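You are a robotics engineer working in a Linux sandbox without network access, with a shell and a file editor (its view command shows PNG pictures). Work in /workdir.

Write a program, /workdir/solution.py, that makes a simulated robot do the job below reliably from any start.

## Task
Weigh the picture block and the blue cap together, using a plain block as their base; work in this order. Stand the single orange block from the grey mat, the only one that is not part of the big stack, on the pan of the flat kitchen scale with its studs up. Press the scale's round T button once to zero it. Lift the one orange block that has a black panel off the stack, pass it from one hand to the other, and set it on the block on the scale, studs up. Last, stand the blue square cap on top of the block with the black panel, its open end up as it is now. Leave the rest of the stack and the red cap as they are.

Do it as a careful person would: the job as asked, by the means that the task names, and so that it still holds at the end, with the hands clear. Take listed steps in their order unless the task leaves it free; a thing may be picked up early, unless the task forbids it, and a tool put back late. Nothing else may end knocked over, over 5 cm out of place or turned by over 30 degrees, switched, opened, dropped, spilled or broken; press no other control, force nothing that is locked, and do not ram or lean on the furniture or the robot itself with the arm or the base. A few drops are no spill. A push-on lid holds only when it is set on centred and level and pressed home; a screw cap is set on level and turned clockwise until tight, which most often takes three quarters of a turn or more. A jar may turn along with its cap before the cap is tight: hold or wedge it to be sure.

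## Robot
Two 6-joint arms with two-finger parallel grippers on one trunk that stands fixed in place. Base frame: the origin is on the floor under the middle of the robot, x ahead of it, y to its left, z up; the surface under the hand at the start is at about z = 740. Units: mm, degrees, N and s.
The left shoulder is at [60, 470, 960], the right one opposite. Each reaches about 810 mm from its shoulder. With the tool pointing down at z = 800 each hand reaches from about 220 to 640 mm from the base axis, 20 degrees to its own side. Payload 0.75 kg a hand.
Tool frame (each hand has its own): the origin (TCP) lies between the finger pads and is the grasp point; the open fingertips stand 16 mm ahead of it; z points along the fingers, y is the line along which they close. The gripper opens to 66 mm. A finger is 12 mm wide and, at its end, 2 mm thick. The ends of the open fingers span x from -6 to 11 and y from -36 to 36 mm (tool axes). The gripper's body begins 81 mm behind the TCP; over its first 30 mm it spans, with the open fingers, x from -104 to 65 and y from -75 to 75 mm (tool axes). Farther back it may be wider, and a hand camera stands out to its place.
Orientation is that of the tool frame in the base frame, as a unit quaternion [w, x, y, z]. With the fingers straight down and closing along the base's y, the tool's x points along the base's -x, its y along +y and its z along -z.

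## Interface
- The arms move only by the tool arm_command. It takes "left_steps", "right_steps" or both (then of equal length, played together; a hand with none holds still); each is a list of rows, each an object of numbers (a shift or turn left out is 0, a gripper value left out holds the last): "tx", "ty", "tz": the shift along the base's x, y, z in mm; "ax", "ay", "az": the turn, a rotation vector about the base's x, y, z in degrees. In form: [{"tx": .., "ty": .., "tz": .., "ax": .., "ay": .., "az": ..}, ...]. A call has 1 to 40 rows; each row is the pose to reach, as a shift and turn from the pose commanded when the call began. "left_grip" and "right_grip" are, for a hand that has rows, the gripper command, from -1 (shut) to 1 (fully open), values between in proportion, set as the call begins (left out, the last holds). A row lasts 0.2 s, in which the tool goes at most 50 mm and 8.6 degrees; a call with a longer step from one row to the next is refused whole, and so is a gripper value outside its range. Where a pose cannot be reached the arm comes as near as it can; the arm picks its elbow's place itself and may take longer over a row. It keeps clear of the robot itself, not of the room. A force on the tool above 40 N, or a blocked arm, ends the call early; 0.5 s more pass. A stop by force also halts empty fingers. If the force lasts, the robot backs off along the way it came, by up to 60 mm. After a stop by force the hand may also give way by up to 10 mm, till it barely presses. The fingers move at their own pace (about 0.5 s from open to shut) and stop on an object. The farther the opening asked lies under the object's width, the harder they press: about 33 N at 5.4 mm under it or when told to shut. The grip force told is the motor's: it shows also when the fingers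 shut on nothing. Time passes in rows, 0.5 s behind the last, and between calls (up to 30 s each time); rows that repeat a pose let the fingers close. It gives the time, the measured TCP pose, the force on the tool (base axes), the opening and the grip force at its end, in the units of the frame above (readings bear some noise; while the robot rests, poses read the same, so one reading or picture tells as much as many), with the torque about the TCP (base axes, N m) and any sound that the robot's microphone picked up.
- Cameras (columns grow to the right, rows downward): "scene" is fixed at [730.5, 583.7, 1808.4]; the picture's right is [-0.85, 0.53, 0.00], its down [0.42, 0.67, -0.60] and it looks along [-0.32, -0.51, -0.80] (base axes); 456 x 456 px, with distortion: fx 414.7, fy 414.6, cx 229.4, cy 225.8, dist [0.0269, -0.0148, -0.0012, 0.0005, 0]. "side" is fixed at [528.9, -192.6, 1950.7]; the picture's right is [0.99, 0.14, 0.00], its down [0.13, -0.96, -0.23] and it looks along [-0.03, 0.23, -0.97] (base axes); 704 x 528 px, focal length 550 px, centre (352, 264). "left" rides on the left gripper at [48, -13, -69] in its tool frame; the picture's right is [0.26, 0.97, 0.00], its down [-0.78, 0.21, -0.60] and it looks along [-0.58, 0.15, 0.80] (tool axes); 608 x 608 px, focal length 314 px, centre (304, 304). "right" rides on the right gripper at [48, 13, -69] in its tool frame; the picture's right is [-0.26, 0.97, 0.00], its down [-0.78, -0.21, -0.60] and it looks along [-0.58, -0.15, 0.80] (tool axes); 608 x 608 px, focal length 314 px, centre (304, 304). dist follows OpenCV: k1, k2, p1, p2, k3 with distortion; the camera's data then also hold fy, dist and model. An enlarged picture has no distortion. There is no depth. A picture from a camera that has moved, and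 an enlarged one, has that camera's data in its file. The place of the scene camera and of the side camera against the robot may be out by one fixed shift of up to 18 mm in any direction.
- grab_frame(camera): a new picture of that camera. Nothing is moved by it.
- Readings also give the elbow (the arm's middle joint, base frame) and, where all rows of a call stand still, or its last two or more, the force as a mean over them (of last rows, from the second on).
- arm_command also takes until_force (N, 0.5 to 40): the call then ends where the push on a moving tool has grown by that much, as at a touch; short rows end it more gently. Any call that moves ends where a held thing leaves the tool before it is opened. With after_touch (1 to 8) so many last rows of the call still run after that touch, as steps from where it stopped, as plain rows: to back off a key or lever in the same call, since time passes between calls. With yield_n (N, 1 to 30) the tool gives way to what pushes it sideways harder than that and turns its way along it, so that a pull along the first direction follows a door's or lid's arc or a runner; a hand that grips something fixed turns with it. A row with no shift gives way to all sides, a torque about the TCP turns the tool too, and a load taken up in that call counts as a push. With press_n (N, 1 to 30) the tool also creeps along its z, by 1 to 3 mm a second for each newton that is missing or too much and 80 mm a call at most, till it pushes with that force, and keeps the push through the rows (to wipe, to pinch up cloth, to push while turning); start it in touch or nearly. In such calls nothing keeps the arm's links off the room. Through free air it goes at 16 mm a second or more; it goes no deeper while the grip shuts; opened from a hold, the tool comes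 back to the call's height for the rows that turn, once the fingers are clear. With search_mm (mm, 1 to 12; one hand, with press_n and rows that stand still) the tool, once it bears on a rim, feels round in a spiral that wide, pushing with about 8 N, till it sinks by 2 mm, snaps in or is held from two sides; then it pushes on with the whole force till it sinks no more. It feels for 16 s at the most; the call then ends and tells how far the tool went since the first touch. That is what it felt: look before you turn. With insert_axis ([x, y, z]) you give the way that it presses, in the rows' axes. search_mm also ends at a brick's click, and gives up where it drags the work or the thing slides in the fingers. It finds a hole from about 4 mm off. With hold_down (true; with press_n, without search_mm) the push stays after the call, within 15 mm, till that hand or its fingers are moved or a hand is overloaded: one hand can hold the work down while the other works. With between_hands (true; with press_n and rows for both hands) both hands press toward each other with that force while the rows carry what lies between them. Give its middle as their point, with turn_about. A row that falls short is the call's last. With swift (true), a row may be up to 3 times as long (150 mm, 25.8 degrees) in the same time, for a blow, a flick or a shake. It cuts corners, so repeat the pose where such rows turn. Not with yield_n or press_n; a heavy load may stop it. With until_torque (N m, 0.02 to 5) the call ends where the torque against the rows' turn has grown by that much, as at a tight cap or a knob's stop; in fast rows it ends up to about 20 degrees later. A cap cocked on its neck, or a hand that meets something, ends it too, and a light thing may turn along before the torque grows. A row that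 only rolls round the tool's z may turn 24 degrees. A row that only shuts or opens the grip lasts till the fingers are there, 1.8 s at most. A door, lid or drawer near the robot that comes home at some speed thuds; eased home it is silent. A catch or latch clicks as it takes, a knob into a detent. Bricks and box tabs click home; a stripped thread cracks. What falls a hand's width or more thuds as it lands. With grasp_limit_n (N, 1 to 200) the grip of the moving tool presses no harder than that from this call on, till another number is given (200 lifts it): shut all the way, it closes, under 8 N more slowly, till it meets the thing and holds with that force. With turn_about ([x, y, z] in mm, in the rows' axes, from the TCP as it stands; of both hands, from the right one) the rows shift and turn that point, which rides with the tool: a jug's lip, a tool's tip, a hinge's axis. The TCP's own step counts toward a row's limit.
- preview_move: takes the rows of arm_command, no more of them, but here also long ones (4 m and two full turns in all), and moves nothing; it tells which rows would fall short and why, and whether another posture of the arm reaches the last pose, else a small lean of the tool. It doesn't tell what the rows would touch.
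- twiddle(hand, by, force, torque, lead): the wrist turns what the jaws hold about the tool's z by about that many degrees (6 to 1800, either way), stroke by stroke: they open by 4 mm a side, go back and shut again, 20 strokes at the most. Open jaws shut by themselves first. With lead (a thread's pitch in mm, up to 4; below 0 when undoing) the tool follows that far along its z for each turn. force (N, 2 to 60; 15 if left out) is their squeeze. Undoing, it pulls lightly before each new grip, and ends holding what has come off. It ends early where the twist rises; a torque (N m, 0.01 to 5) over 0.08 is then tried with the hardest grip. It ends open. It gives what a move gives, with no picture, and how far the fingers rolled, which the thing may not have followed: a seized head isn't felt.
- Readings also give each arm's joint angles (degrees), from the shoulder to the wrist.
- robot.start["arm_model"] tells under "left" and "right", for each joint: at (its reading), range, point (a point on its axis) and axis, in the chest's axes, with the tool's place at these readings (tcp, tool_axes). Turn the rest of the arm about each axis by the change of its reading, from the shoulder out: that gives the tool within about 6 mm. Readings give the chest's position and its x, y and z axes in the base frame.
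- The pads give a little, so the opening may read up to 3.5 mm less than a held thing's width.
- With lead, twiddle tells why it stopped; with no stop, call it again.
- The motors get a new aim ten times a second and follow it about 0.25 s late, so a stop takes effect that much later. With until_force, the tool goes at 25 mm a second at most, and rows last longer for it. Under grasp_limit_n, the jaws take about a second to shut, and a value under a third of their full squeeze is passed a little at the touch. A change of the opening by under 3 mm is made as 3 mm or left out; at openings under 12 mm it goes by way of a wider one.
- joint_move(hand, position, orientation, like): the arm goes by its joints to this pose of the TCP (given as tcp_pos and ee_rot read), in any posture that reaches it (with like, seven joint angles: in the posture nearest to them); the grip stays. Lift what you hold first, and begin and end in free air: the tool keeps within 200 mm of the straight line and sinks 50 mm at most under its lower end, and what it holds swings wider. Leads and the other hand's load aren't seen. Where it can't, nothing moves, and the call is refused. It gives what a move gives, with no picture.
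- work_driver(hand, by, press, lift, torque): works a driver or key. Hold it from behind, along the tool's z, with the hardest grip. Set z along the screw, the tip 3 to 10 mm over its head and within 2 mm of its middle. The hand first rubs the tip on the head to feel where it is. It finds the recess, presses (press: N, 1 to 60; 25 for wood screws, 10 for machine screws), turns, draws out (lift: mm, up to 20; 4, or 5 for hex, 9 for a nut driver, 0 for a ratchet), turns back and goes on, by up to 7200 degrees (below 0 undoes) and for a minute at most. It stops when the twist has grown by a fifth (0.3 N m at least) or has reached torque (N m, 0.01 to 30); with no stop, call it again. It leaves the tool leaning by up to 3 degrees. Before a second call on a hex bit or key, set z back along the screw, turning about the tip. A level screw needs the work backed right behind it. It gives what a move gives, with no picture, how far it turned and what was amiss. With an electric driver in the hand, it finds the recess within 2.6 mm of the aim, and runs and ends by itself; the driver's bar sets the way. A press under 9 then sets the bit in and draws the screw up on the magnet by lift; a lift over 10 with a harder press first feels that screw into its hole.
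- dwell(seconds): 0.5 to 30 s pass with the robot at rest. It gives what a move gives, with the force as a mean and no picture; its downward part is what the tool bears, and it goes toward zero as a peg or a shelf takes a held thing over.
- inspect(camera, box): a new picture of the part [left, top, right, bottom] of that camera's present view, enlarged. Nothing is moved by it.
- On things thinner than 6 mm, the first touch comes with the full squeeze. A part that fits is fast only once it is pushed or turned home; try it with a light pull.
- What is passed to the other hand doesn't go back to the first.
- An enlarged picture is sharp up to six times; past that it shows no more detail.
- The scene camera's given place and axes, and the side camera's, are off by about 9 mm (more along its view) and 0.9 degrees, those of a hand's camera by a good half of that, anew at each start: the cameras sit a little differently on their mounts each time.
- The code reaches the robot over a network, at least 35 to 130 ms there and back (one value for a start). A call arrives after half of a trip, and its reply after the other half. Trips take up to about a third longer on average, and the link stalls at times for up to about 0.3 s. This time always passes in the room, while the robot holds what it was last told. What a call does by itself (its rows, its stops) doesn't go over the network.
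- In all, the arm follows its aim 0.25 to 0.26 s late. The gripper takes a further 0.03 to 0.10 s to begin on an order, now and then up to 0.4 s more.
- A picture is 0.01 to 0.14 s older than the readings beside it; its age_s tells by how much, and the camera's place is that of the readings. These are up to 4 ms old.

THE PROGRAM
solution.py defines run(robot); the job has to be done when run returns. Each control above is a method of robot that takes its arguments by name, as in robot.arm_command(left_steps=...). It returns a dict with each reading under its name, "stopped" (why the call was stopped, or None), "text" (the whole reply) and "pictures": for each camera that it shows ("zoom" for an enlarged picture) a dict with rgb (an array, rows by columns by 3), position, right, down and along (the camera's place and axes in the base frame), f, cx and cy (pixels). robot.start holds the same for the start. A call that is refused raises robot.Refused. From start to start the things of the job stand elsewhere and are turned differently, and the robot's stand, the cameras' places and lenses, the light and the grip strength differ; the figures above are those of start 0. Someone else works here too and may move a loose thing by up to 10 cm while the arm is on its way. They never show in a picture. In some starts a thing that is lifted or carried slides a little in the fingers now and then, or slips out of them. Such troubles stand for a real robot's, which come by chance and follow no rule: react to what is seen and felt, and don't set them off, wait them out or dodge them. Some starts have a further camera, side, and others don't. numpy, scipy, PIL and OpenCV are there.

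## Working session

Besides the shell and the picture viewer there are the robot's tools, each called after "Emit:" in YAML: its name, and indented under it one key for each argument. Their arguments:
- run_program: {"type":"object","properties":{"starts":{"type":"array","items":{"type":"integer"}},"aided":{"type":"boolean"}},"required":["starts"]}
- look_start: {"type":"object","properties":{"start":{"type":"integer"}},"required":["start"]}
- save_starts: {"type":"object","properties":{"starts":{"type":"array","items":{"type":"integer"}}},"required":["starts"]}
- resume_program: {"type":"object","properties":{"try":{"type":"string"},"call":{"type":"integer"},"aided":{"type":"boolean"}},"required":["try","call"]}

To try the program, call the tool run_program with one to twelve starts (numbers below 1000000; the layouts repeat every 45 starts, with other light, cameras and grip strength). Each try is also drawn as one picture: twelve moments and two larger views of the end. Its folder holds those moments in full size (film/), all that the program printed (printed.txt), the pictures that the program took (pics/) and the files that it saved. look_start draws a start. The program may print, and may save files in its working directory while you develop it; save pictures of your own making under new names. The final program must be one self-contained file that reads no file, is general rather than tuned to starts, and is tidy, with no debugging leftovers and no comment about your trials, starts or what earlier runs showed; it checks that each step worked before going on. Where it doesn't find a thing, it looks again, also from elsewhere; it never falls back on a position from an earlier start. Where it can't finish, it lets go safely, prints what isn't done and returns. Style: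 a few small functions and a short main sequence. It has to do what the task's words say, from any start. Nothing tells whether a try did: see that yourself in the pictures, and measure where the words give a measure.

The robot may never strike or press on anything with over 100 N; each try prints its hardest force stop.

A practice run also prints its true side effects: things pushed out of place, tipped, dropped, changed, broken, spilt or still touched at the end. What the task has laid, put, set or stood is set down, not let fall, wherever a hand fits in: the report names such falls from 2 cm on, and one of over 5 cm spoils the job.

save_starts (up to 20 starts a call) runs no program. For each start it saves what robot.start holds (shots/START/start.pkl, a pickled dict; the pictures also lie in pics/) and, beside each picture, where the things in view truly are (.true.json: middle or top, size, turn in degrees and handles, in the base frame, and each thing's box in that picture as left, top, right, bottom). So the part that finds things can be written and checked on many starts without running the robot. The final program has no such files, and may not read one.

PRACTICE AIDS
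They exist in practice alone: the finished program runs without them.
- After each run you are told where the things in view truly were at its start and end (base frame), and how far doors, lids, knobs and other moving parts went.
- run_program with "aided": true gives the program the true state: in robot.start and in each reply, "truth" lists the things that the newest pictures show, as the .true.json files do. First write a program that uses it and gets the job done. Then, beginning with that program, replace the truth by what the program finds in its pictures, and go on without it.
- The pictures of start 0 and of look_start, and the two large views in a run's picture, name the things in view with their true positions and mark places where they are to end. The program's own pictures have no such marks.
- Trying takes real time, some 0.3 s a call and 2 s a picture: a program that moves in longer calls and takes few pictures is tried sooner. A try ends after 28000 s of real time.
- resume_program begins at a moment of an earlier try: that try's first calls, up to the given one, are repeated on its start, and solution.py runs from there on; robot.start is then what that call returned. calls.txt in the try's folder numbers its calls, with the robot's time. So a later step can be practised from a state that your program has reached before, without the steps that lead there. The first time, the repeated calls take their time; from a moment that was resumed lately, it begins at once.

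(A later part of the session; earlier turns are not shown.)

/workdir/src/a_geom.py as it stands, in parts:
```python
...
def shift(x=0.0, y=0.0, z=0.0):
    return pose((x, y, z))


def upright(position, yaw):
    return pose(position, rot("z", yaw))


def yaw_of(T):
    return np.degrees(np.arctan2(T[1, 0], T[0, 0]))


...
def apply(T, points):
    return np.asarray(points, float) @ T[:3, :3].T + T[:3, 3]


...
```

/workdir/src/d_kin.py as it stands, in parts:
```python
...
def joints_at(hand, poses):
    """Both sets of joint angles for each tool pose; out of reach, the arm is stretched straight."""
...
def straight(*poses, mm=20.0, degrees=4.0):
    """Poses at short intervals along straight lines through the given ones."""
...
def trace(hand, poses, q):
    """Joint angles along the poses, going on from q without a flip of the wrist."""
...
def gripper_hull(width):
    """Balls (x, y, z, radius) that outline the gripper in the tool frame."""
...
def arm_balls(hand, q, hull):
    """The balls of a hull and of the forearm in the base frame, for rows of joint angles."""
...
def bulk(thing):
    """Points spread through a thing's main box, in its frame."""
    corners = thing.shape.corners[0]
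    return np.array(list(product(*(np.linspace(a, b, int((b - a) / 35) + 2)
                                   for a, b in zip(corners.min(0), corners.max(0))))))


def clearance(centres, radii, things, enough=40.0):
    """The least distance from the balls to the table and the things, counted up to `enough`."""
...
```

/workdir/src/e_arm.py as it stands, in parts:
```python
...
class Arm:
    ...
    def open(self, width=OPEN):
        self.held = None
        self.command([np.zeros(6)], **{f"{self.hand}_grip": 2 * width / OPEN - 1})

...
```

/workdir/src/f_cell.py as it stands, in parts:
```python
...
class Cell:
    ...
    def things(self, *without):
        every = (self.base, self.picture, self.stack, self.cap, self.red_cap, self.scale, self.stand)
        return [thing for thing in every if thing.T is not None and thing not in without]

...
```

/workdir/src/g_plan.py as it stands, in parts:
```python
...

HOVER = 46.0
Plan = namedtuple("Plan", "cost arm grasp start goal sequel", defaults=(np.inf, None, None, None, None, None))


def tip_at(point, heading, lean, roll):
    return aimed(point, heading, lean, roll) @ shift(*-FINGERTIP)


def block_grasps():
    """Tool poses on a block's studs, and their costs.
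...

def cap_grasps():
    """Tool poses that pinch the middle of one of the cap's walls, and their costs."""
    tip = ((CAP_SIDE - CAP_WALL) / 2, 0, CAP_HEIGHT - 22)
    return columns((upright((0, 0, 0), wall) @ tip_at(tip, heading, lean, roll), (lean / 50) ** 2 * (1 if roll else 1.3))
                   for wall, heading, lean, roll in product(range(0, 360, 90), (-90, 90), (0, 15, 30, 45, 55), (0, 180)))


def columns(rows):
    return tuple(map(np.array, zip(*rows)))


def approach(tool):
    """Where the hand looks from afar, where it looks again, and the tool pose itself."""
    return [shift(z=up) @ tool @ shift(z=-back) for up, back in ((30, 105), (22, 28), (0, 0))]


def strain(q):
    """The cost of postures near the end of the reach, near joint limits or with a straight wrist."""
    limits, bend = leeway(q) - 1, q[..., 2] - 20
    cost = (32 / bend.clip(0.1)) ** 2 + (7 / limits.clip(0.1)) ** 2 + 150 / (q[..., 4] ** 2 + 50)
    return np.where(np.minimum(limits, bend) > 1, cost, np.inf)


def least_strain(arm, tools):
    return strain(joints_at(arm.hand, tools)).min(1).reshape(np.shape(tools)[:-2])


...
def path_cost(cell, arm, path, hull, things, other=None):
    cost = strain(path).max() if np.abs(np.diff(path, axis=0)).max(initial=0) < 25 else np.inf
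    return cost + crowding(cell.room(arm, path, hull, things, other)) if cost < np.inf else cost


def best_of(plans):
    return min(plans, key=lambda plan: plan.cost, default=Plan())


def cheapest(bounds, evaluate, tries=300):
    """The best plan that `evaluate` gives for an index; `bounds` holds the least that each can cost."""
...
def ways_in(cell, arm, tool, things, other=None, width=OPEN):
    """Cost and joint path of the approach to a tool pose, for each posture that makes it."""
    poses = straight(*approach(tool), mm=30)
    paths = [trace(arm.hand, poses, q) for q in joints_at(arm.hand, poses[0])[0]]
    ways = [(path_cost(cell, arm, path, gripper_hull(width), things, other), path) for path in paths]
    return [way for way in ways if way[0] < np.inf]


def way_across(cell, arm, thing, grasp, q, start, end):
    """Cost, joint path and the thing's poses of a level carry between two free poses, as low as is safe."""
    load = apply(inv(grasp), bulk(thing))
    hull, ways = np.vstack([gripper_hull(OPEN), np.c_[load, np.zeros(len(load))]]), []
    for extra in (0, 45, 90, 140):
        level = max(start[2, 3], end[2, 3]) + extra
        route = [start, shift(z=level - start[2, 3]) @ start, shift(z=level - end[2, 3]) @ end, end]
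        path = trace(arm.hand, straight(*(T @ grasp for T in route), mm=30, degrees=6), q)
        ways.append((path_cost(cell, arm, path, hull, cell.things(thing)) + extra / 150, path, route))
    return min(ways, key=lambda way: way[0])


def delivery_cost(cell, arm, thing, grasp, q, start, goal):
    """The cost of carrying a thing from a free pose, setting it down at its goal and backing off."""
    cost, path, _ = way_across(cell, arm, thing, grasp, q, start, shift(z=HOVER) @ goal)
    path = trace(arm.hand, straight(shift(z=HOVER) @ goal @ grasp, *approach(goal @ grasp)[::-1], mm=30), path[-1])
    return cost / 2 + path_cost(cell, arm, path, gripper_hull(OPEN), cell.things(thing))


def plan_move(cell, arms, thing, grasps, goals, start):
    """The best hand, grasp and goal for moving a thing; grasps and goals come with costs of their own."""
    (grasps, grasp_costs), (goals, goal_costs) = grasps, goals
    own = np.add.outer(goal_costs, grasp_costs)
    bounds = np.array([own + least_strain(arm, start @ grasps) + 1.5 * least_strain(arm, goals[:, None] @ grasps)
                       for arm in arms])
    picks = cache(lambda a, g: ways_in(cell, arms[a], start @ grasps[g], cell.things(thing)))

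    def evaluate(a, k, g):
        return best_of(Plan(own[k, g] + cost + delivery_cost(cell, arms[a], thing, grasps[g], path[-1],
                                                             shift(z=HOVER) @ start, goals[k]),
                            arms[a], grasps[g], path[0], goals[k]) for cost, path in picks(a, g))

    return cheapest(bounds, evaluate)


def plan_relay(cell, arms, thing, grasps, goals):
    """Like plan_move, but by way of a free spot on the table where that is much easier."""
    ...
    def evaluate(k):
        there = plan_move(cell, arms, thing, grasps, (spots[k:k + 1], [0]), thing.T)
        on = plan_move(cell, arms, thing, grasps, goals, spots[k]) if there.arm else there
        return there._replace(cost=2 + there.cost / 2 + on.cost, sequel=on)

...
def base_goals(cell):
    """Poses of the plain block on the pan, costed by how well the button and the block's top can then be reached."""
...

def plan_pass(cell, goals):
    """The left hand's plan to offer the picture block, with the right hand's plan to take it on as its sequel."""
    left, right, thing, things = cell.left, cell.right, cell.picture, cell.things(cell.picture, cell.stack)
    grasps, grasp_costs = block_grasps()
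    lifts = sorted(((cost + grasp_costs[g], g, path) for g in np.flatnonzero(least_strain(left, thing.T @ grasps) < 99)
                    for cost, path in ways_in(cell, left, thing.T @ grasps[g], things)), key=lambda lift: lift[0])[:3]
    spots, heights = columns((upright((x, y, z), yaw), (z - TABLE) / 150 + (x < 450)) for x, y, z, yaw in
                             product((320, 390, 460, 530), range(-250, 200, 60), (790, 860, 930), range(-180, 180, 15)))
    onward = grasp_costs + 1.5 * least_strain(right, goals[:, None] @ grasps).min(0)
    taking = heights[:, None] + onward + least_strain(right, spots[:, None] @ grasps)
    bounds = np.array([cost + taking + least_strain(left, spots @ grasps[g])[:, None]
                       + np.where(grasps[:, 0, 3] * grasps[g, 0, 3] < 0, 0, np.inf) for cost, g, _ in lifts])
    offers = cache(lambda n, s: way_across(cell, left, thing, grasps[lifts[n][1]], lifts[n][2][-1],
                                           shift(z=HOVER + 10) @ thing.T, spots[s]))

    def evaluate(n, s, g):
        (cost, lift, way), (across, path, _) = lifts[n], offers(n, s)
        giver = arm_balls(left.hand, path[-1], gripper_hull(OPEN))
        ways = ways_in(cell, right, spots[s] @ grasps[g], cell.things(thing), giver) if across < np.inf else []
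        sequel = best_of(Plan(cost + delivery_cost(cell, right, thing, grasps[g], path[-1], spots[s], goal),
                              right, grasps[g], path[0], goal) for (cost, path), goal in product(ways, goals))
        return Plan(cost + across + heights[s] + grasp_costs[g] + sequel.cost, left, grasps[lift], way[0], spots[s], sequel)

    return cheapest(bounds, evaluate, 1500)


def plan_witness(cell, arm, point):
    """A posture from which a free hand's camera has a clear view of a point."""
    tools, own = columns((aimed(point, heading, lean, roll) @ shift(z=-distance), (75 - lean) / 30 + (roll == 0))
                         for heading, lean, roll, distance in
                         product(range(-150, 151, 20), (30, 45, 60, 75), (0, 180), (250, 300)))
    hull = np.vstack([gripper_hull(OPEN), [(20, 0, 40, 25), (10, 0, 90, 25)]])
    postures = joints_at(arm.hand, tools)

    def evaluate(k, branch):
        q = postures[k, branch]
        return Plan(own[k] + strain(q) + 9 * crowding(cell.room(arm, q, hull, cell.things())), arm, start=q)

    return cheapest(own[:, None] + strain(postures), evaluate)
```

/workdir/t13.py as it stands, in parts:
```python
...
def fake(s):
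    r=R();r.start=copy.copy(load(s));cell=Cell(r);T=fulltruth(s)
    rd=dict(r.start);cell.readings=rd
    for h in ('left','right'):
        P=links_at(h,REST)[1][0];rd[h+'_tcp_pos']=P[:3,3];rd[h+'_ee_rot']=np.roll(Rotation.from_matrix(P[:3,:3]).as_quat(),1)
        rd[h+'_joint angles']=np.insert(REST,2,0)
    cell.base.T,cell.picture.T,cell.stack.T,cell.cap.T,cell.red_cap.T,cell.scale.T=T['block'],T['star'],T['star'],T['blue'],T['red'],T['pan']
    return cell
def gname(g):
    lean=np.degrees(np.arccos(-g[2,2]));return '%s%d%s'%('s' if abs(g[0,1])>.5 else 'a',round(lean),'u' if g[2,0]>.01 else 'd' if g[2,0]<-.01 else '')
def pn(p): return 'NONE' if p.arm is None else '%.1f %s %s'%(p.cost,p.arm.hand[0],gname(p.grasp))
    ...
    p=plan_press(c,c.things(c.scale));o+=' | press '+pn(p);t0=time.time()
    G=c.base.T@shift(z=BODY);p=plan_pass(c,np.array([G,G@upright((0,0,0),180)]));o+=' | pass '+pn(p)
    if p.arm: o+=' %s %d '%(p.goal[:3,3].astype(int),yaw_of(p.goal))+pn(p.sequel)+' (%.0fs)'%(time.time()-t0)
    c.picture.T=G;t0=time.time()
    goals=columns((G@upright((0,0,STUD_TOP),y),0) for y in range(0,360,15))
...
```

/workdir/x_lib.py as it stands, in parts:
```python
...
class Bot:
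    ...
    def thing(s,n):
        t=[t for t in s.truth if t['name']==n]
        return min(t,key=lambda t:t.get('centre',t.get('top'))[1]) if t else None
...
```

View /workdir/start0/pics/000_scene.png

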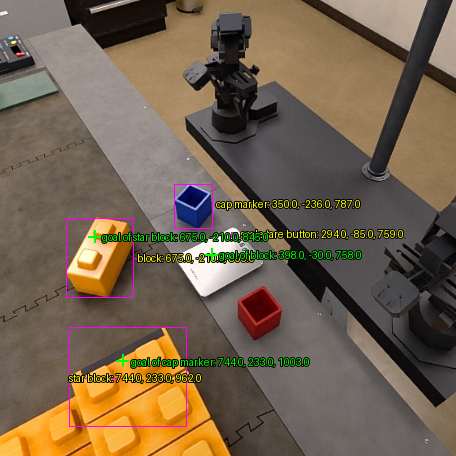

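View /workdir/start0/pics/000_side.png

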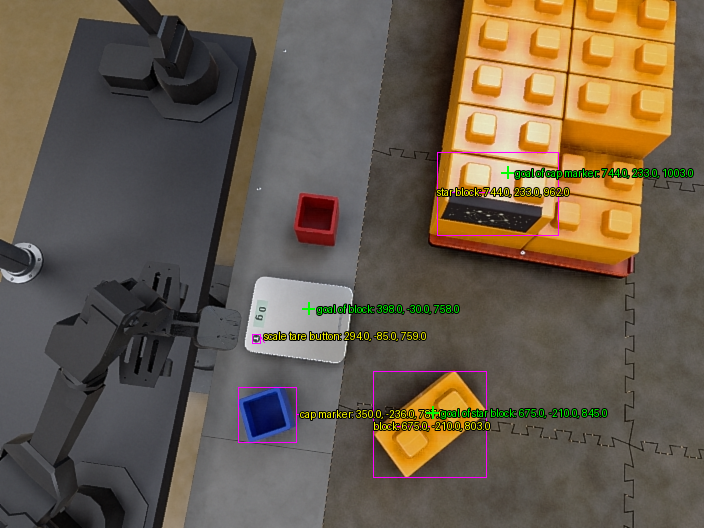

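```bash
cd /workdir && cat dev.py tab2.py x4.py x5.py ov.sh last.sh; python3 tab2.py; ls runs
```

```text
import glob,sys
exec(''.join(open(f).read() for f in sorted(glob.glob('/workdir/src/*.py'))))
from u import load,truth,loadpic
def overlay(view,things,scene=(),k=1):
    im=np.ascontiguousarray(view.rgb[:,:,::-1].clip(0,255).astype(np.uint8))
    im=cv2.resize(im,None,fx=k,fy=k,interpolation=cv2.INTER_CUBIC)
    scene=list(things)+[t for t in scene if t not in things]
    for t in things:
        m=match_edges(t,view,scene,3,False)
        if m is None: continue
        e,n=edge_errors(t,view,m)[:2]
        px=(view.project(apply(t.T,m[0]))[0]+.5)*k-.5
        for p,ok in zip(px,m[3]&(abs(e)<.8+n)):
            cv2.circle(im,tuple(np.rint(p*16).astype(int)),20,(0,255,0) if ok else (255,0,255),-1,cv2.LINE_AA,4)
    return im
def sheet(ims,cols,w=None,out='/workdir/v/a.png'):
    if w: ims=[cv2.resize(im,(w,int(w*im.shape[0]/im.shape[1])),interpolation=cv2.INTER_AREA) for im in ims]
    H=max(i.shape[0] for i in ims);W=max(i.shape[1] for i in ims)
    o=np.zeros(((len(ims)+cols-1)//cols*H,cols*W,3),np.uint8)
    for k,im in enumerate(ims): o[k//cols*H:k//cols*H+im.shape[0],k%cols*W:k%cols*W+im.shape[1]]=im
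    cv2.imwrite(out,o)
def truepose(t):
    if 'top' in t: return upright([t['top'][0]-18,t['top'][1],740],t['yaw']+90)
    return upright([*t['centre'][:2],t['foot_top_z'][0]],t['yaw']+90)
np.set_printoptions(precision=1,suppress=True,linewidth=160)

import pickle
def unview(d):
    v=View.__new__(View);v.__dict__.update(d);v.rgb=v.rgb.astype(np.float32);v.free=v.free.astype(np.float32);return v
def fulltruth(s):
    T=truth(s)
    if 'red' not in T: T['red']=dict(centre=[T['pan']['top'][0]-8,T['pan']['top'][1]+220],foot_top_z=[740],yaw=-90)
    return {k:truepose(t) for k,t in T.items()}
from u import *
for i in range(30):
    T=truth(i)
    f=lambda t:'%4d %4d %4d'%(*t.get('centre',t.get('top'))[:2],t['yaw'])
    s=load(i)
    print('%2d'%i,'pan',f(T['pan'])[:9],'| blk',f(T['block']),'| star',f(T['star']),'| blue',f(T['blue']),'| red',f(T['red']) if 'red' in T else None, np.round(s['left_tcp_pos']),np.round(s['right_tcp_pos']))
def run(robot):
    cell=Cell(robot);CELL[0]=cell;survey(cell)
    arm,b=cell.right,cell.base
    for kind,gs in (('side',[g for g in block_grasps() if g[1] not in (1.5,3.0) or abs(g[0][0,1])>.5]),
                    ('along70r180',[(tip_at((e*(STUD_X-8),0,BODY+10),90+90*e,70,180),0) for e in (-1,1)]),
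                    ('along70r0',[(tip_at((e*(STUD_X-8),0,BODY+10),90+90*e,70,0),0) for e in (-1,1)]),
                    ('along45',[(tip_at((e*(STUD_X-12),0,BODY+9),90+90*e,45,r),r==0) for e in (-1,1) for r in (0,180)])):
        plan=plan_move(cell,[arm],b,gs,[(b.T,0)])
        note('PLAN',kind,plan.cost,plan.start)
        if plan.arm is None: continue
        try:
            home=b.T
            take(cell,plan,[b],53)
            arm.glide(shift(z=50)@arm.T,mm=10);near_truth(robot,b)
            arm.glide(shift(y=60)@arm.T,arm.T,shift(x=-60)@arm.T,arm.T)
            note('F',arm.reading('wrist_force'),arm.width);near_truth(robot,b)
            watch(cell,b,[cell.cap]);near_truth(robot,b)
            arm.hold=inv(arm.T)@b.T
            arm.settle(shift(z=20)@home@inv(arm.hold));arm.glide(shift(z=-5)@home@inv(arm.hold),mm=6)
            note('down',step_between(home,b.T),arm.reading('wrist_force'))
            arm.open();T=arm.T;arm.glide(*approach(T)[1::-1]);b.T=home;watch(cell,b,[cell.cap],spread=RESTING);near_truth(robot,b)
        except Setback as e:
            note('SETBACK',e);arm.open();arm.glide(shift(z=80)@arm.T)
        cell.park(arm)
def run(robot):
    cell=Cell(robot) if 0 else None
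    for i in range(7):
        o=robot.arm_command(right_steps=[dict(tz=20 if i==0 else 10)])
        z=robot.grab_frame(camera='right')
        t=[t for t in z['truth'] if t['name']=='block'][0]
        print(o['right_tcp_pos'],o['right_gripper_width'],o['right_grasp_force'],o['stopped'],t['centre'],t['tilt'],[k for k in o if 'sound' in k])
        if o['stopped']: print(o['text'][:900]);break
#!/bin/bash
# ov.sh dir cols width numbers...
d=$1;c=$2;w=$3;shift 3
python3 - "$d" $c $w "$@" <<'P'
import sys,glob,cv2,numpy as np
d,c,w=sys.argv[1],int(sys.argv[2]),int(sys.argv[3])
fs=[f'{d}/ov{int(n):03d}.jpg' for n in sys.argv[4:]] or sorted(glob.glob(d+'/ov*.jpg'))
ims=[cv2.imread(f) for f in fs];ims=[cv2.resize(i,(w,int(w*i.shape[0]/i.shape[1])),interpolation=cv2.INTER_AREA) for i in ims]
o=np.zeros(((len(ims)+c-1)//c*w,c*w,3),np.uint8)
for k,i in enumerate(ims): o[k//c*w:k//c*w+i.shape[0],k%c*w:k%c*w+w]=i
cv2.imwrite('/workdir/v/a.png',o)
P
#!/bin/bash
d=${3:-$(ls -d runs/* | tail -1)}
python3 mont.py v/a.png ${1:-4} ${2:-480} $(ls $d/pics/*.png | grep -v 000_)
 0 pan  398  -30 | blk  675 -210  135 | star  744  233  -93 | blue  350 -236  116 | red None [ 301.  470. 1196.] [ 260. -130. 1199.]
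 1 pan  348  201 | blk  665 -259 -128 | star  694  283  -93 | blue  350   42 -107 | red None [ 250.  149. 1201.] [ 300. -470. 1158.]
 2 pan  348  149 | blk  617 -308   20 | star  694  283  -93 | blue  318 -177  103 | red  340  369  -90 [ 300.  471. 1158.] [ 300. -470. 1158.]
 3 pan  348  -55 | blk  567 -220  -62 | star  694  233  -93 | blue  256 -275  -75 | red None [ 300.  470. 1158.] [ 290. -205. 1201.]
 4 pan  348 -105 | blk  561 -322  -10 | star  694  183  -93 | blue  382 -435   63 | red None [ 301.  470. 1197.] [ 272. -227. 1202.]
 5 pan  398   89 | blk  622 -276  -11 | star  744  233  -93 | blue  383 -117   92 | red  390  309  -90 [ 300.  470. 1158.] [ 257. -135. 1201.]
 6 pan  348  -94 | blk  606 -285   35 | star  694  233  -93 | blue  256 -272   67 | red None [ 300.  470. 1158.] [ 299. -191. 1201.]
 7 pan  398  194 | blk  585 -233   63 | star  744  283  -93 | blue  274   20 -160 | red None [ 251.  146. 1200.] [ 300. -470. 1158.]
 8 pan  351    0 | blk  667 -342 -160 | star  744  233  -93 | blue  381 -264  -16 | red None [ 300.  470. 1158.] [ 300. -470. 1158.]
 9 pan  348   -2 | blk  663 -336   27 | star  694  183  -93 | blue  295 -357  -24 | red None [ 301.  470. 1196.] [ 295. -196. 1201.]
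10 pan  348  147 | blk  502 -263  166 | star  694  333  -93 | blue  337  -74  160 | red  340  367  -90 [ 300.  470. 1158.] [ 301. -470. 1159.]
11 pan  348  214 | blk  554 -173   -9 | star  694  283  -93 | blue  372 -134   63 | red None [ 304.  182. 1201.] [ 300. -470. 1159.]
12 pan  316   50 | blk  666 -207   88 | star  744  283  -93 | blue  306 -272   85 | red  308  270  -90 [ 300.  470. 1157.] [ 300. -470. 1158.]
13 pan  398  178 | blk  624 -221  109 | star  744  233  -93 | blue  388  -22  -20 | red None [ 259.  131. 1199.] [ 301. -470. 1158.]
14 pan  348  -65 | blk  536 -259  -85 | star  694  233  -93 | blue  242 -333  -18 | red None [ 301.  470. 1197.] [ 284. -212. 1201.]
15 pan  398  -37 | blk  578 -267  -21 | star  744  283  -93 | blue  286 -380  162 | red None [ 301.  470. 1197.] [ 253. -142. 1200.]
16 pan  348  185 | blk  670 -261  -14 | star  694  233  -93 | blue  247  -31  -95 | red None [ 254.  140. 1201.] [ 300. -470. 1158.]
17 pan  348  -16 | blk  550 -373  -80 | star  694  183  -93 | blue  253 -306   91 | red None [ 301.  470. 1196.] [ 292. -201. 1201.]
18 pan  398    9 | blk  677 -156  -53 | star  744  283  -93 | blue  296 -211 -147 | red None [ 300.  470. 1158.] [ 300. -470. 1158.]
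19 pan  357  150 | blk  628 -187  -22 | star  744  383  -93 | blue  314 -216  175 | red None [ 250.  147. 1200.] [ 301. -470. 1158.]
20 pan  398   95 | blk  643 -383   50 | star  744  233  -93 | blue  326 -148   -4 | red  390  315  -90 [ 300.  470. 1158.] [ 301. -470. 1158.]
21 pan  348   97 | blk  680 -289  105 | star  694  183  -93 | blue  292 -230  -63 | red  340  317  -90 [ 300.  470. 1158.] [ 301. -470. 1158.]
22 pan  348  102 | blk  590 -271 -139 | star  694  233  -93 | blue  324 -207   -9 | red  340  322  -90 [ 300.  470. 1158.] [ 300. -470. 1158.]
23 pan  348 -113 | blk  579 -383   88 | star  694  183  -93 | blue  300 -333  152 | red None [ 300.  470. 1158.] [ 291. -202. 1201.]
24 pan  398   88 | blk  641 -268   84 | star  744  233  -93 | blue  282 -115  -92 | red  390  308  -90 [ 300.  470. 1158.] [ 301. -471. 1158.]
25 pan  398  267 | blk  619 -177 -137 | star  744  383  -93 | blue  257   87 -178 | red None [ 276.  222. 1201.] [ 301. -470. 1158.]
26 pan  398  -43 | blk  590 -377  -51 | star  744  233  -93 | blue  266 -353  -47 | red None [ 301.  470. 1198.] [ 274. -224. 1201.]
27 pan  398   50 | blk  736 -246  177 | star  744  233  -93 | blue  259 -182   92 | red  390  270  -90 [ 300.  470. 1158.] [ 259. -131. 1200.]
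28 pan  355  150 | blk  652 -217  -23 | star  744  383  -93 | blue  260 -171  162 | red None [ 295.  196. 1201.] [ 300. -470. 1158.]
29 pan  398  108 | blk  560 -320   -8 | star  744  283  -93 | blue  419  -91   90 | red  390  328  -90 [ 300.  470. 1158.] [ 300. -470. 1158.]
003_start5
004_start24
005_start24
006_start24
007_start1
007_start13
007_start19
007_start2
007_start21
007_start25
007_start5
007_start7
008_start2
008_start8
009_start0
009_start1
009_start12
009_start13
009_start19
009_start21
009_start25
009_start28
009_start4
010_start24
010_start3
011_start24
```

```bash
cd /workdir && cat > t14.py <<'E'
from t13 import *
for s in (0,18,19,25,4,2):
    c=fake(s);left=c.left;thing=c.picture
    grasps,gc=block_grasps();things=c.things(c.picture,c.stack)
    print('start',s,thing.T[:3,3])
    L=[]
    for g in np.flatnonzero(least_strain(left, thing.T @ grasps) < 99):
        for cost,path in ways_in(c,left,thing.T@grasps[g],things):
            room=c.room(left,path,gripper_hull(OPEN),c.things(c.picture))
            L.append((cost+gc[g],gname(grasps[g]),grasps[g][:3,3].round(),grasps[g][:3,2].round(1),path[-1].round(),room))
    for l in sorted(L,key=lambda l:l[0])[:5]: print('  %.1f'%l[0],*l[1:])
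E
python3 t14.py
```

```text
start 0 [744. 233. 899.]
  2.2 a70u [-59.  -0. 113.] [ 0.9  0.  -0.3] [-27.  32.  78.  86.  23.  86.] 6.129535246084032
  2.2 a70u [-59.  -0. 113.] [ 0.9  0.  -0.3] [-27.  32.  78. -94. -23. -94.] 6.129535246084032
  3.7 a70d [-56.   0. 122.] [ 0.9  0.  -0.3] [-27.  32.  76.  82.  23. -90.] 12.707383591584943
  3.7 a70d [-56.   0. 122.] [ 0.9  0.  -0.3] [-27.  32.  76. -98. -23.  90.] 12.707383591584943
start 18 [744. 283. 899.]
  2.3 a70u [-59.  -0. 113.] [ 0.9  0.  -0.3] [-22.  28.  85.  95.  18.  78.] 6.129535246084146
  2.3 a70u [-59.  -0. 113.] [ 0.9  0.  -0.3] [ -22.   28.   85.  -85.  -18. -102.] 6.129535246083805
  3.8 a70d [-56.   0. 122.] [ 0.9  0.  -0.3] [-22.  28.  83.  90.  17. -97.] 12.707383591584488
  3.8 a70d [-56.   0. 122.] [ 0.9  0.  -0.3] [-22.  28.  83. -90. -17.  83.] 12.707383591584716
start 19 [744. 383. 899.]
  3.3 a70u [-59.  -0. 113.] [ 0.9  0.  -0.3] [-10.  23.  93. 133.   9.  44.] 6.129535246083464
  3.3 a70u [-59.  -0. 113.] [ 0.9  0.  -0.3] [ -10.   23.   93.  -47.   -9. -136.] 6.129535246083464
  4.9 a70d [-56.   0. 122.] [ 0.9  0.  -0.3] [ -10.   23.   91.  124.    7. -126.] 12.70738359158517
  4.9 a70d [-56.   0. 122.] [ 0.9  0.  -0.3] [-10.  23.  91. -56.  -7.  54.] 12.707383591584488
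start 25 [744. 383. 899.]
  3.3 a70u [-59.  -0. 113.] [ 0.9  0.  -0.3] [-10.  23.  93. 133.   9.  44.] 6.129535246083464
  3.3 a70u [-59.  -0. 113.] [ 0.9  0.  -0.3] [ -10.   23.   93.  -47.   -9. -136.] 6.129535246083464
  4.9 a70d [-56.   0. 122.] [ 0.9  0.  -0.3] [ -10.   23.   91.  124.    7. -126.] 12.70738359158517
  4.9 a70d [-56.   0. 122.] [ 0.9  0.  -0.3] [-10.  23.  91. -56.  -7.  54.] 12.707383591584488
start 4 [694. 183. 899.]
  2.1 a70u [-59.  -0. 113.] [ 0.9  0.  -0.3] [-35.  29.  83.  88.  30.  80.] 6.129535246083805
  2.1 a70u [-59.  -0. 113.] [ 0.9  0.  -0.3] [ -35.   29.   83.  -92.  -30. -100.] 6.129535246083805
  3.6 a70d [-56.   0. 122.] [ 0.9  0.  -0.3] [-35.  29.  82.  85.  30. -97.] 12.707383591584602
  3.6 a70d [-56.   0. 122.] [ 0.9  0.  -0.3] [-35.  29.  82. -95. -30.  83.] 12.707383591584716
start 2 [694. 283. 899.]
  2.1 a70u [-59.  -0. 113.] [ 0.9  0.  -0.3] [-24.  20.  98. 108.  21.  64.] 6.129535246083691
  2.1 a70u [-59.  -0. 113.] [ 0.9  0.  -0.3] [ -24.   20.   98.  -72.  -21. -116.] 6.129535246083805
  3.6 a70d [-56.   0. 122.] [ 0.9  0.  -0.3] [ -24.   20.   96.  104.   20. -112.] 12.707383591585398
  3.6 a70d [-56.   0. 122.] [ 0.9  0.  -0.3] [-24.  20.  96. -76. -20.  68.] 12.707383591585398
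```

```bash
cd /workdir && python3 - <<'E'
s=open('src/g_plan.py').read()
s=s.replace("""                                           shift(z=HOVER + 10) @ thing.T, spots[s]))""","""                                           thing.T @ OFF_STACK, spots[s]))""")
s=s.replace("""HOVER = 46.0
""","""HOVER = 46.0
OFF_STACK = shift(y=-45, z=HOVER + 10)
""")
open('src/g_plan.py','w').write(s)
E
(python3 t13.py 0 8 > /tmp/a.txt &  python3 t13.py 12 20 > /tmp/b.txt; wait); cat /tmp/a.txt /tmp/b.txt
```

```text
 0 base 2.8 r a70u [0 0] 109 (1s) | press 0.9 r s15 | pass NONE | cap 1.8 r s45u (1s)
 1 base 9.8 r a70d [ 0 15] 100 (0s) | press 0.9 l s15 | pass 8.4 l a70u [ 320 -130  790] -45 2.8 r a70u (3s) | cap 3.7 l a30u (1s)
 2 base 3.7 r s45d [0 0] 119 (0s) | press 0.9 l s15 | pass 7.1 l a70u [460 -70 790] -15 2.8 r s45d (17s) | cap 3.5 r s55u (1s)
 3 base 2.0 r s15u [0 0] 100 (6s) | press 0.9 r s15 | pass 7.7 l a70u [530 -10 790] -29 2.1 r s45d (12s) | cap 1.7 r s30d (4s)
 4 base 1.1 r s15d [0 0] 100 (1s) | press 0.9 r a15u | pass 8.3 l a70u [460  50 860] -75 1.5 r s45u (9s) | cap 1.4 r s30u (8s)
 5 base 2.4 r s45u [0 0] 109 (1s) | press 1.0 l s15 | pass 7.5 l a70u [460 -70 930] -29 2.0 r s45d (17s) | cap 2.7 r s55u (0s)
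 6 base 1.7 r s30d [0 0] 100 (1s) | press 0.9 r a15u | pass 8.1 l a70u [460 -10 860] -75 1.2 r s45u (11s) | cap 1.5 r a30u (5s)
 7 base 4.8 r a70d [0 0] 89 (0s) | press 1.1 l s15 | pass 8.4 l a70u [ 320 -190  790] -45 2.5 r a70u (3s) | cap 1.9 l s30u (3s)
12 base 4.0 r a70d [0 0] 99 (1s) | press 1.5 r a15u | pass 6.9 l a70u [ 460 -190  860] -45 1.8 r s30d (14s) | cap 2.0 r s45u (1s)
13 base 6.8 r a70d [ 0 15] 89 (1s) | press 1.1 l s15 | pass 8.2 l a70u [ 320 -190  790] -59 1.9 r a70u (2s) | cap 2.7 l s55u (1s)
14 base 1.4 r s0 [0 0] 89 (4s) | press 1.1 r s15 | pass 8.4 l a70u [530  50 790] -59 2.2 r s45u (12s) | cap 1.8 r s30d (6s)
15 base 1.3 r s30u [0 0] 100 (1s) | press 0.9 r s15 | pass 7.2 l a70u [ 320 -190  790] -59 1.6 r s30u (12s) | cap 2.0 r a45u (3s)
16 base 3.3 r s60u [0 0] 119 (0s) | press 0.9 l s15 | pass 8.2 l a70u [320 -10 860] -45 2.6 r s60u (23s) | cap 1.8 l a30u (4s)
17 base 1.3 r s15u [0 0] 100 (2s) | press 0.9 r s15 | pass 8.8 l a70u [460 110 860] -75 1.8 r s60u (11s) | cap 1.9 r s45u (3s)
18 base 2.7 r a70u [0 0] 100 (0s) | press 1.0 r s15 | pass 90.8 l a70u [ 460 -190  790] -29 28.2 r s30d (13s) | cap 2.0 r a45u (0s)
19 base 2.5 r s45u [0 0] 119 (0s) | press 0.9 l s15 | pass 8.9 l a70u [ 530 -130  790] -29 1.9 r s60d (24s) | cap 3.9 r a55u (1s)
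```

```bash
cd /workdir && cat > t14.py <<'E'
from t13 import *
for s in (0,18):
    c=fake(s);left=c.left;right=c.right;thing=c.picture
    p=plan_relay(c,[c.left,c.right],c.base,block_grasps(),base_goals(c));c.base.T=p.goal
    G=c.base.T@shift(z=BODY);goals=np.array([G,G@upright((0,0,0),180)])
    grasps,gc=block_grasps()
    print(s,G[:3,3],yaw_of(G))
    for g in range(len(grasps)):
      for goal in goals:
        ls=least_strain(right,goal@grasps[g])
        if ls<3 and grasps[g][0,3]>0:
            for q in joints_at('right',goal@grasps[g])[0]:
                path = trace('right', straight(shift(z=HOVER) @ goal @ grasps[g], *approach(goal @ grasps[g])[::-1], mm=30), q)
                print(gname(grasps[g]),yaw_of(goal).round(),q,'%.1f'%strain(path).max(),[(t.name,round(clearance(*arm_balls('right',path,gripper_hull(OPEN)),[t]))) for t in c.things(thing) if clearance(*arm_balls('right',path,gripper_hull(OPEN)),[t])<40])
E
python3 t14.py
```

```text
0 [398. -30. 860.] -70.00000000000003
a70d -70.0 [  26.6   30.7   86.6   74.7   75.4 -114.1] 0.3 []
a70d -70.0 [  26.6   30.7   86.6 -105.3  -75.4   65.9] 0.5 []
s0 -70.0 [  48.1   36.4   49.7    0.    93.9 -151.9] inf []
s0 -70.0 [  48.1   36.4   49.7 -180.   -93.9   28.1] inf []
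s15d 110.0 [59.9 42.2 40.5 -9.6 85.8 39.7] inf []
s15d 110.0 [  59.9   42.2   40.5  170.4  -85.8 -140.3] inf []
s30d 110.0 [ 63.8  30.9  64.2 -22.6  64.1  50. ] 1.0 []
s30d 110.0 [  63.8   30.9   64.2  157.4  -64.1 -130. ] 1.2 []
s45d 110.0 [ 67.6  25.5  79.7 -43.1  49.8  68.9] 0.4 []
s45d 110.0 [  67.6   25.5   79.7  136.9  -49.8 -111.1] 0.4 []
s60d 110.0 [ 70.9  24.2  90.7 -71.6  45.1  96.4] 0.3 []
s60d 110.0 [ 70.9  24.2  90.7 108.4 -45.1 -83.6] 0.3 []
s0 -70.0 [47.6 38.9 45.2 -0.  95.9 27.6] inf []
s0 -70.0 [  47.6   38.9   45.2  180.   -95.9 -152.4] inf []
s15d -70.0 [50.7 26.  68.4 -7.9 72.8 32.2] 1.8 []
s15d -70.0 [  50.7   26.    68.4  172.1  -72.8 -147.8] 18.2 []
s30d -70.0 [ 54.2  17.6  85.4 -20.5  53.2  43.1] 0.4 []
s30d -70.0 [  54.2   17.6   85.4  159.5  -53.2 -136.9] 0.6 []
s45d -70.0 [ 57.8  12.9  99.1 -44.2  38.5  66. ] 0.3 []
s45d -70.0 [  57.8   12.9   99.1  135.8  -38.5 -114. ] 0.3 []
s60d -70.0 [ 61.1  12.1 109.7 -81.9  35.1 103.7] 0.3 []
s60d -70.0 [ 61.1  12.1 109.7  98.1 -35.1 -76.3] 0.3 []
a70u -70.0 [26.2 31.4 87.1 74.9 75.4 64.5] 0.3 []
a70u -70.0 [  26.2   31.4   87.1 -105.1  -75.4 -115.5] 0.5 []
s0 -70.0 [47.6 38.9 45.2  0.  95.9 27.6] inf []
s0 -70.0 [  47.6   38.9   45.2 -180.   -95.9 -152.4] inf []
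s15u 110.0 [  60.5   39.8   45.3   -9.7   83.5 -139.3] inf []
s15u 110.0 [ 60.5  39.8  45.3 170.3 -83.5  40.7] inf []
s30u 110.0 [  64.4   29.7   67.   -23.1   62.8 -128.7] 0.9 []
s30u 110.0 [ 64.4  29.7  67.  156.9 -62.8  51.3] 1.0 []
s45u 110.0 [  68.1   25.    81.7  -44.2   49.  -109.2] 0.4 []
s45u 110.0 [ 68.1  25.   81.7 135.8 -49.   70.8] 0.4 []
s60u 110.0 [ 71.3  24.3  92.1 -73.   45.  -81.3] 0.3 []
s60u 110.0 [ 71.3  24.3  92.1 107.  -45.   98.7] 0.3 []
s0 -70.0 [  48.1   36.4   49.7   -0.    93.9 -151.9] inf []
s0 -70.0 [ 48.1  36.4  49.7 180.  -93.9  28.1] inf []
s15u -70.0 [  51.2   24.4   71.4   -8.1   71.5 -147.1] 1.3 []
s15u -70.0 [ 51.2  24.4  71.4 171.9 -71.5  32.9] 15.3 []
s30u -70.0 [  54.7   16.6   87.8  -21.2   52.1 -135.7] 0.4 []
s30u -70.0 [ 54.7  16.6  87.8 158.8 -52.1  44.3] 0.6 []
s45u -70.0 [  58.3   12.5  101.   -45.8   37.8 -111.7] 0.3 []
s45u -70.0 [ 58.3  12.5 101.  134.2 -37.8  68.3] 0.3 []
s60u -70.0 [ 61.5  12.3 111.1 -84.1  35.3 -73.4] 0.3 []
s60u -70.0 [ 61.5  12.3 111.1  95.9 -35.3 106.6] 0.3 []
18 [398.   9. 860.] 100.0
a70d -80.0 [  32.1   27.    93.    82.2   61.5 -114.1] 0.3 []
a70d -80.0 [ 32.1  27.   93.  -97.8 -61.5  65.9] 0.3 []
s45d 100.0 [ 70.1  39.3  55.9 -42.4  65.4  71.7] 1.4 []
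s45d 100.0 [  70.1   39.3   55.9  137.6  -65.4 -108.3] 1.4 []
s60d 100.0 [ 73.5  37.3  68.2 -63.9  59.6  91. ] 0.6 []
s60d 100.0 [ 73.5  37.3  68.2 116.1 -59.6 -89. ] 0.6 []
s15d -80.0 [ 54.8  33.1  56.5 -10.7  79.8  45.7] inf []
s15d -80.0 [  54.8   33.1   56.5  169.3  -79.8 -134.3] inf []
s30d -80.0 [ 59.3  25.2  73.6 -25.2  62.9  57.2] 0.7 []
s30d -80.0 [  59.3   25.2   73.6  154.8  -62.9 -122.8] 0.8 []
s45d -80.0 [ 63.6  21.2  86.6 -46.2  52.1  76.5] 0.3 []
s45d -80.0 [  63.6   21.2   86.6  133.8  -52.1 -103.5] 0.4 []
s60d -80.0 [ 67.4  20.9  96.2 -72.3  50.  101.6] 0.3 []
s60d -80.0 [ 67.4  20.9  96.2 107.7 -50.  -78.4] 0.3 []
a70u -80.0 [31.8 27.6 93.8 82.8 61.6 64.2] 0.3 []
a70u -80.0 [  31.8   27.6   93.8  -97.2  -61.6 -115.8] 0.3 []
s30u 100.0 [  66.7   45.6   39.   -25.2   79.  -122. ] inf []
s30u 100.0 [ 66.7  45.6  39.  154.8 -79.   58. ] inf []
s45u 100.0 [  70.7   38.7   58.3  -43.1   64.6 -106.6] 1.2 []
s45u 100.0 [ 70.7  38.7  58.3 136.9 -64.6  73.4] 1.2 []
s60u 100.0 [ 73.9  37.3  69.6 -64.7  59.3 -87.2] 0.6 []
s60u 100.0 [ 73.9  37.3  69.6 115.3 -59.3  92.8] 0.6 []
s15u -80.0 [  55.5   31.6   59.6  -10.9   78.4 -133.3] 35.1 []
s15u -80.0 [ 55.5  31.6  59.6 169.1 -78.4  46.7] inf []
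s30u -80.0 [  60.    24.3   75.9  -25.7   61.9 -121.4] 0.6 []
s30u -80.0 [ 60.   24.3  75.9 154.3 -61.9  58.6] 0.7 []
s45u -80.0 [  64.3   20.9   88.3  -47.2   51.5 -101.6] 0.3 []
s45u -80.0 [ 64.3  20.9  88.3 132.8 -51.5  78.4] 0.3 []
s60u -80.0 [ 67.9  21.2  97.4 -73.3  50.  -76.4] 0.3 []
s60u -80.0 [ 67.9  21.2  97.4 106.7 -50.  103.6] 0.3 []
```

```bash
cd /workdir && cat > t14.py <<'E'
from t13 import *
import t13,dev
for s in (0,):
    c=fake(s);left=c.left;right=c.right;thing=c.picture
    p=plan_relay(c,[c.left,c.right],c.base,block_grasps(),base_goals(c));c.base.T=p.goal
    G=c.base.T@shift(z=BODY);goals=np.array([G,G@upright((0,0,0),180)])
    from collections import Counter
    C=Counter()
    for name in ('way_across','ways_in','delivery_cost'):
        def wrap(f,name):
            def g(*a,**k):
                r=f(*a,**k);C[name,a[1].hand,(len(r)>0 if name=='ways_in' else r[0]<99 if name=='way_across' else r<99)]+=1;return r
            return g
        setattr(dev,name,wrap(getattr(dev,name),name))
    print(plan_pass(c,goals).cost,C)
    grasps,gc=block_grasps()
    for g in np.flatnonzero(least_strain(left, thing.T @ grasps) < 99):
        for cost,path in ways_in(c,left,thing.T@grasps[g],c.things(c.picture,c.stack)):
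            cost,path,route=way_across(c,left,thing,grasps[g],path[-1],thing.T@OFF_STACK,upright((500,0,860),-45));print(cost,path[[0,len(path)//2,-1]])
E
python3 t14.py
```

```text
inf Counter({('way_across', 'left', False): 414, ('way_across', 'right', np.False_): 48, ('delivery_cost', 'right', np.False_): 48, ('ways_in', 'right', True): 12, ('way_across', 'left', np.True_): 8, ('ways_in', 'left', True): 2})
inf [[ -31.6   33.6   62.5   60.7   31.   -67.3]
 [ -42.6   14.7   92.7   73.7   10.   -76.9]
 [ -48.    19.3  106.1  169.3   15.6 -170.7]]
inf [[ -31.6   33.6   62.5 -119.3  -31.   112.7]
 [ -42.6   14.7   92.7 -106.3  -10.   103.1]
 [ -48.    19.3  106.1  -10.7  -15.6    9.3]]
inf [[-31.7  33.2  64.8  63.6  30.3 109.3]
 [-42.1  15.2  93.7  82.2  10.5  94.1]
 [-48.1  19.7 107.3 170.2  17.2   8.3]]
inf [[ -31.7   33.2   64.8 -116.4  -30.3  -70.7]
 [ -42.1   15.2   93.7  -97.8  -10.5  -85.9]
 [ -48.1   19.7  107.3   -9.8  -17.2 -171.7]]
```

```bash
cd /workdir && python3 - <<'E'
s=open('src/g_plan.py').read()
a=s.index('def cap_grasps');b=s.index('def columns')
s=s[:a]+'''def cap_grasps():
    """Tool poses that pinch one of the cap's walls, and their costs; leaning fingers keep clear of the next wall."""
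    grasps = []
    for wall, side, roll in product(range(0, 360, 90), (-1, 1), (0, 180)):
        for lean, ahead, depth in ((0, 0, 22), (15, 0, 22), (30, 10, 20), (45, 20, 15)):
            tool = tip_at(((CAP_SIDE - CAP_WALL) / 2, side * ahead, CAP_HEIGHT - depth), side * 90, lean, roll)
            grasps.append((upright((0, 0, 0), wall) @ tool, (lean / 40) ** 2 * (1 if roll else 1.3)))
    return columns(grasps)


'''+s[b:]
a=s.index('def way_across');b=s.index('def delivery_cost')
s=s[:a]+'''def way_across(cell, arm, thing, grasp, q, start, end):
    """Cost, joint path and the thing's poses of a level carry between two free poses, as low as is safe."""
    load = apply(inv(grasp), bulk(thing))
    hull, best = np.vstack([gripper_hull(OPEN), np.c_[load, np.zeros(len(load))]]), None
    for extra in (0, 45, 90, 140):
        if best and best[0] < 1 + extra / 150:
            break
        level = max(start[2, 3], end[2, 3]) + extra
        route = [start, shift(z=level - start[2, 3]) @ start, shift(z=level - end[2, 3]) @ end, end]
        path = trace(arm.hand, straight(*(T @ grasp for T in route), mm=30, degrees=6), q)
        cost = path_cost(cell, arm, path, hull, cell.things(thing)) + extra / 150
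        if not best or cost < best[0]:
            best = cost, path, route
    return best


'''+s[b:]
a=s.index('def plan_pass');b=s.index('def plan_witness')
s=s[:a]+'''def plan_offer(cell, goals):
    """The left hand's plan to lift the picture block and hold it out where the right hand can best take it on."""
    left, thing, (grasps, grasp_costs) = cell.left, cell.picture, block_grasps()
    spots, heights = columns((upright((x, y, z), yaw), (z - TABLE) / 150 + (x < 450)) for x, y, z, yaw in
                             product((400, 470, 540), range(-190, 51, 80), (790, 860, 940), (-15, -30, -45, -75)))
    onward = grasp_costs + 1.5 * least_strain(cell.right, goals[:, None] @ grasps).min(0)
    taking = np.where(grasps[:, 0, 3] > 0, onward + least_strain(cell.right, spots[:, None] @ grasps), np.inf).min(1)
    own = heights[:, None] + np.where(grasps[:, 0, 3] < 0, grasp_costs, np.inf)
    bounds = own + taking[:, None] + least_strain(left, thing.T @ grasps) + least_strain(left, spots[:, None] @ grasps)
    picks = cache(lambda g: ways_in(cell, left, thing.T @ grasps[g], cell.things(thing, cell.stack)))

    def offer(s, g, cost, way):
        across, path, _ = way_across(cell, left, thing, grasps[g], way[-1], thing.T @ OFF_STACK, spots[s])
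        giver = arm_balls(left.hand, path[-1], gripper_hull(OPEN))
        onward = plan_taking(cell, spots[s], goals, giver).cost if across < 20 else np.inf
        return Plan(own[s, g] + cost + across + onward, left, grasps[g], way[0], spots[s])

    return cheapest(bounds + 2, lambda s, g: best_of(offer(s, g, *pick) for pick in picks(g)))


def plan_taking(cell, spot, goals, giver=None):
    """The right hand's plan to take the picture block by its free stud and to set it down."""
    grasps, costs = block_grasps()
    free = grasps[:, 0, 3] > 0
    return plan_move(cell, [cell.right], cell.picture, (grasps[free], costs[free]), (goals, np.zeros(len(goals))),
                     spot, giver)


'''+s[b:]
s=s.replace("def plan_move(cell, arms, thing, grasps, goals, start):","def plan_move(cell, arms, thing, grasps, goals, start, other=None):")
s=s.replace("start @ grasps[g], cell.things(thing)))\n\n    def evaluate(a, k, g)","start @ grasps[g], cell.things(thing), other))\n\n    def evaluate(a, k, g)")
s=s.replace("    return cheapest(bounds, evaluate)\n\n\ndef plan_relay","    return cheapest(bounds + 0.5, evaluate)\n\n\ndef plan_relay")
open('src/g_plan.py','w').write(s)
s=open('t13.py').read()
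s=s.replace("p=plan_pass(c,np.array([G,G@upright((0,0,0),180)]))","GG=np.array([G,G@upright((0,0,0),180)]);p=plan_offer(c,GG)").replace("pn(p.sequel)+' (%.0fs)'%(time.time()-t0)\n    c.pic","pn(plan_taking(c,p.goal,GG))+' (%.0fs)'%(time.time()-t0)\n    c.pic")
open('t13.py','w').write(s)
E
(OMP_NUM_THREADS=1 python3 t13.py 0 15 > /tmp/a.txt &  OMP_NUM_THREADS=1 python3 t13.py 15 30 > /tmp/b.txt; wait); cat /tmp/a.txt /tmp/b.txt
```

```text
 0 base 3.5 r a70u [10  0] 99 (0s) | press 0.9 r s15 | pass 6.9 l a70u [ 470 -110  940] -29 2.4 r s45d (3s) | cap 2.4 r s45u (1s)
 1 base 9.8 r a70d [ 0 15] 100 (0s) | press 0.9 l s15 | pass 10.4 l a70u [470 -30 860] -75 4.1 r a70u (0s) | cap 6.0 r s30d via (16s)
 2 base 3.7 r s45d [0 0] 119 (0s) | press 0.9 l s15 | pass 7.3 l a70u [ 470 -110  790] -29 4.0 r s45d (1s) | cap 7.3 r s0 via (14s)
 3 base 2.0 r s15u [0 0] 100 (1s) | press 0.9 r s15 | pass 6.9 l a70u [ 540 -110  860] -29 2.5 r s45d (3s) | cap 2.2 r s30u (1s)
 4 base 1.2 r s15u [0 0] 89 (0s) | press 1.1 r s15 | pass 6.8 l a70u [470  50 860] -29 3.1 r s45d (2s) | cap 1.7 r s30u (4s)
 5 base 2.5 r s45u [0 0] 100 (0s) | press 1.0 l s15 | pass 8.2 l a70u [ 470 -110  860] -15 3.4 r s45d (2s) | cap 10.6 r a45u (7s)
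 6 base 1.7 r s15d [0 0] 100 (0s) | press 0.9 r a15u | pass 6.7 l a70u [470  50 860] -29 3.1 r s45d (3s) | cap 1.8 r a30u (1s)
 7 base 5.6 r a70u [  0 -15] 89 (0s) | press 1.1 l s15 | pass 9.0 l a70d [ 470 -110  790] -75 3.3 r a70u (1s) | cap 2.2 l s30u (1s)
 8 base 2.5 r s30d [0 0] 99 (0s) | press 0.9 r s15 | pass 7.2 l a70u [ 470 -190  860] -45 1.9 r s30d (2s) | cap 2.8 r a30u (0s)
 9 base 2.1 r s30d [0 0] 100 (0s) | press 0.9 r s15 | pass 7.2 l a70u [ 470 -190  860] -45 1.9 r s30d (2s) | cap 2.9 r s30u (1s)
10 base 2.8 r s45u [0 0] 109 (0s) | press 0.9 l s15 | pass 8.8 l a70u [ 470 -110  860] -29 4.8 r s60d (2s) | cap 19.4 r s0 via (10s)
11 base 3.6 r a70u [0 0] 89 (0s) | press 1.1 l s15 | pass 9.7 l a70u [470 -30 860] -75 3.5 r a70u (0s) | cap 5.2 r a0 via (11s)
12 base 4.5 r s45d [0 0] 109 (0s) | press 1.2 r a15d | pass 7.1 l a70u [ 470 -110  860] -29 2.3 r s30d (1s) | cap 2.6 r s45u (0s)
13 base 6.9 r a70d [0 0] 99 (0s) | press 0.9 l s15 | pass 11.2 l a70d [470 -30 860] -75 4.3 r a70u (1s) | cap 8.5 l s45u (1s)
14 base 1.4 r s0 [0 0] 89 (0s) | press 1.1 r s15 | pass 6.9 l a70u [ 540 -110  860] -29 2.6 r s45d (3s) | cap 2.1 r s30d (2s)
15 base 1.3 r s15u [0 0] 100 (0s) | press 0.9 r s15 | pass 6.9 l a70u [ 470 -110  940] -29 2.4 r s45d (4s) | cap 2.9 r a30d (1s)
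16 base 3.3 r s60u [0 0] 119 (0s) | press 0.9 l s15 | pass 8.4 l a70u [470 -30 790] -29 5.1 r s60d (0s) | cap 2.0 l a30u (2s)
17 base 1.3 r s15u [0 0] 100 (0s) | press 0.9 r s15 | pass 7.6 l a70u [ 540 -110  860] -29 2.6 r s45d (2s) | cap 2.5 r s30d (1s)
18 base 3.0 r a70u [0 0] 89 (0s) | press 1.1 r a15u | pass 7.2 l a70u [ 470 -110  940] -29 2.7 r s45d (3s) | cap 2.7 r a45u (0s)
19 base 2.5 r s45u [0 0] 109 (0s) | press 0.9 l s15 | pass 10.1 l a70u [ 470 -110  790] -29 5.3 r s60d (2s) | cap 14.9 r a0 via (10s)
20 base 3.0 r s45d [0 0] 109 (0s) | press 1.0 l s15 | pass 8.0 l a70u [ 470 -110  860] -15 3.1 r s45d (2s) | cap 6.6 r s0 via (9s)
21 base 4.1 r a70d [0 0] 99 (0s) | press 0.9 l s15 | pass 7.0 l a70u [ 470 -110  790] -15 3.1 r s45d (1s) | cap 4.5 r s45u (0s)
22 base 2.4 r s30d [0 0] 109 (0s) | press 0.9 l s15 | pass 6.7 l a70u [ 470 -110  790] -15 2.8 r s45d (1s) | cap 5.3 r a45u (0s)
23 base 1.3 r s0 [0 0] 89 (0s) | press 1.1 r s15 | pass 6.8 l a70u [470  50 860] -29 3.1 r s45d (2s) | cap 1.8 r s30u (3s)
24 base 4.1 r s45d [0 0] 119 (0s) | press 1.0 l s15 | pass 7.5 l a70u [ 470 -110  860] -15 2.8 r s45d (2s) | cap 3.2 l s45u (0s)
25 base 4.8 r s30d via [400.   0.] -90 1.5 l s15d [0 0] 79 (1s) | press 1.9 l s30 | pass 14.5 l a70d [470 -30 790] -75 7.6 r a70u (1s) | cap 1.4 l s15u (1s)
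26 base 1.3 r s15u [0 0] 100 (0s) | press 0.9 r s15 | pass 6.9 l a70u [ 470 -110  940] -29 2.4 r s45d (3s) | cap 2.5 r s30u (0s)
27 base 2.6 r s45u [0 0] 99 (0s) | press 1.0 r s15 | pass 7.1 l a70u [ 470 -190  860] -45 2.6 r s45d (3s) | cap 3.8 r s45u (0s)
28 base 2.5 r s45u [0 0] 109 (0s) | press 0.9 l s15 | pass 10.1 l a70u [ 470 -110  790] -29 5.3 r s60d (2s) | cap 15.1 r s0 via (11s)
29 base 2.6 r s45u [0 0] 109 (0s) | press 1.0 l s15 | pass 7.8 l a70u [ 470 -110  860] -29 3.5 r s45d (1s) | cap 6.2 r a0 via (13s)
```

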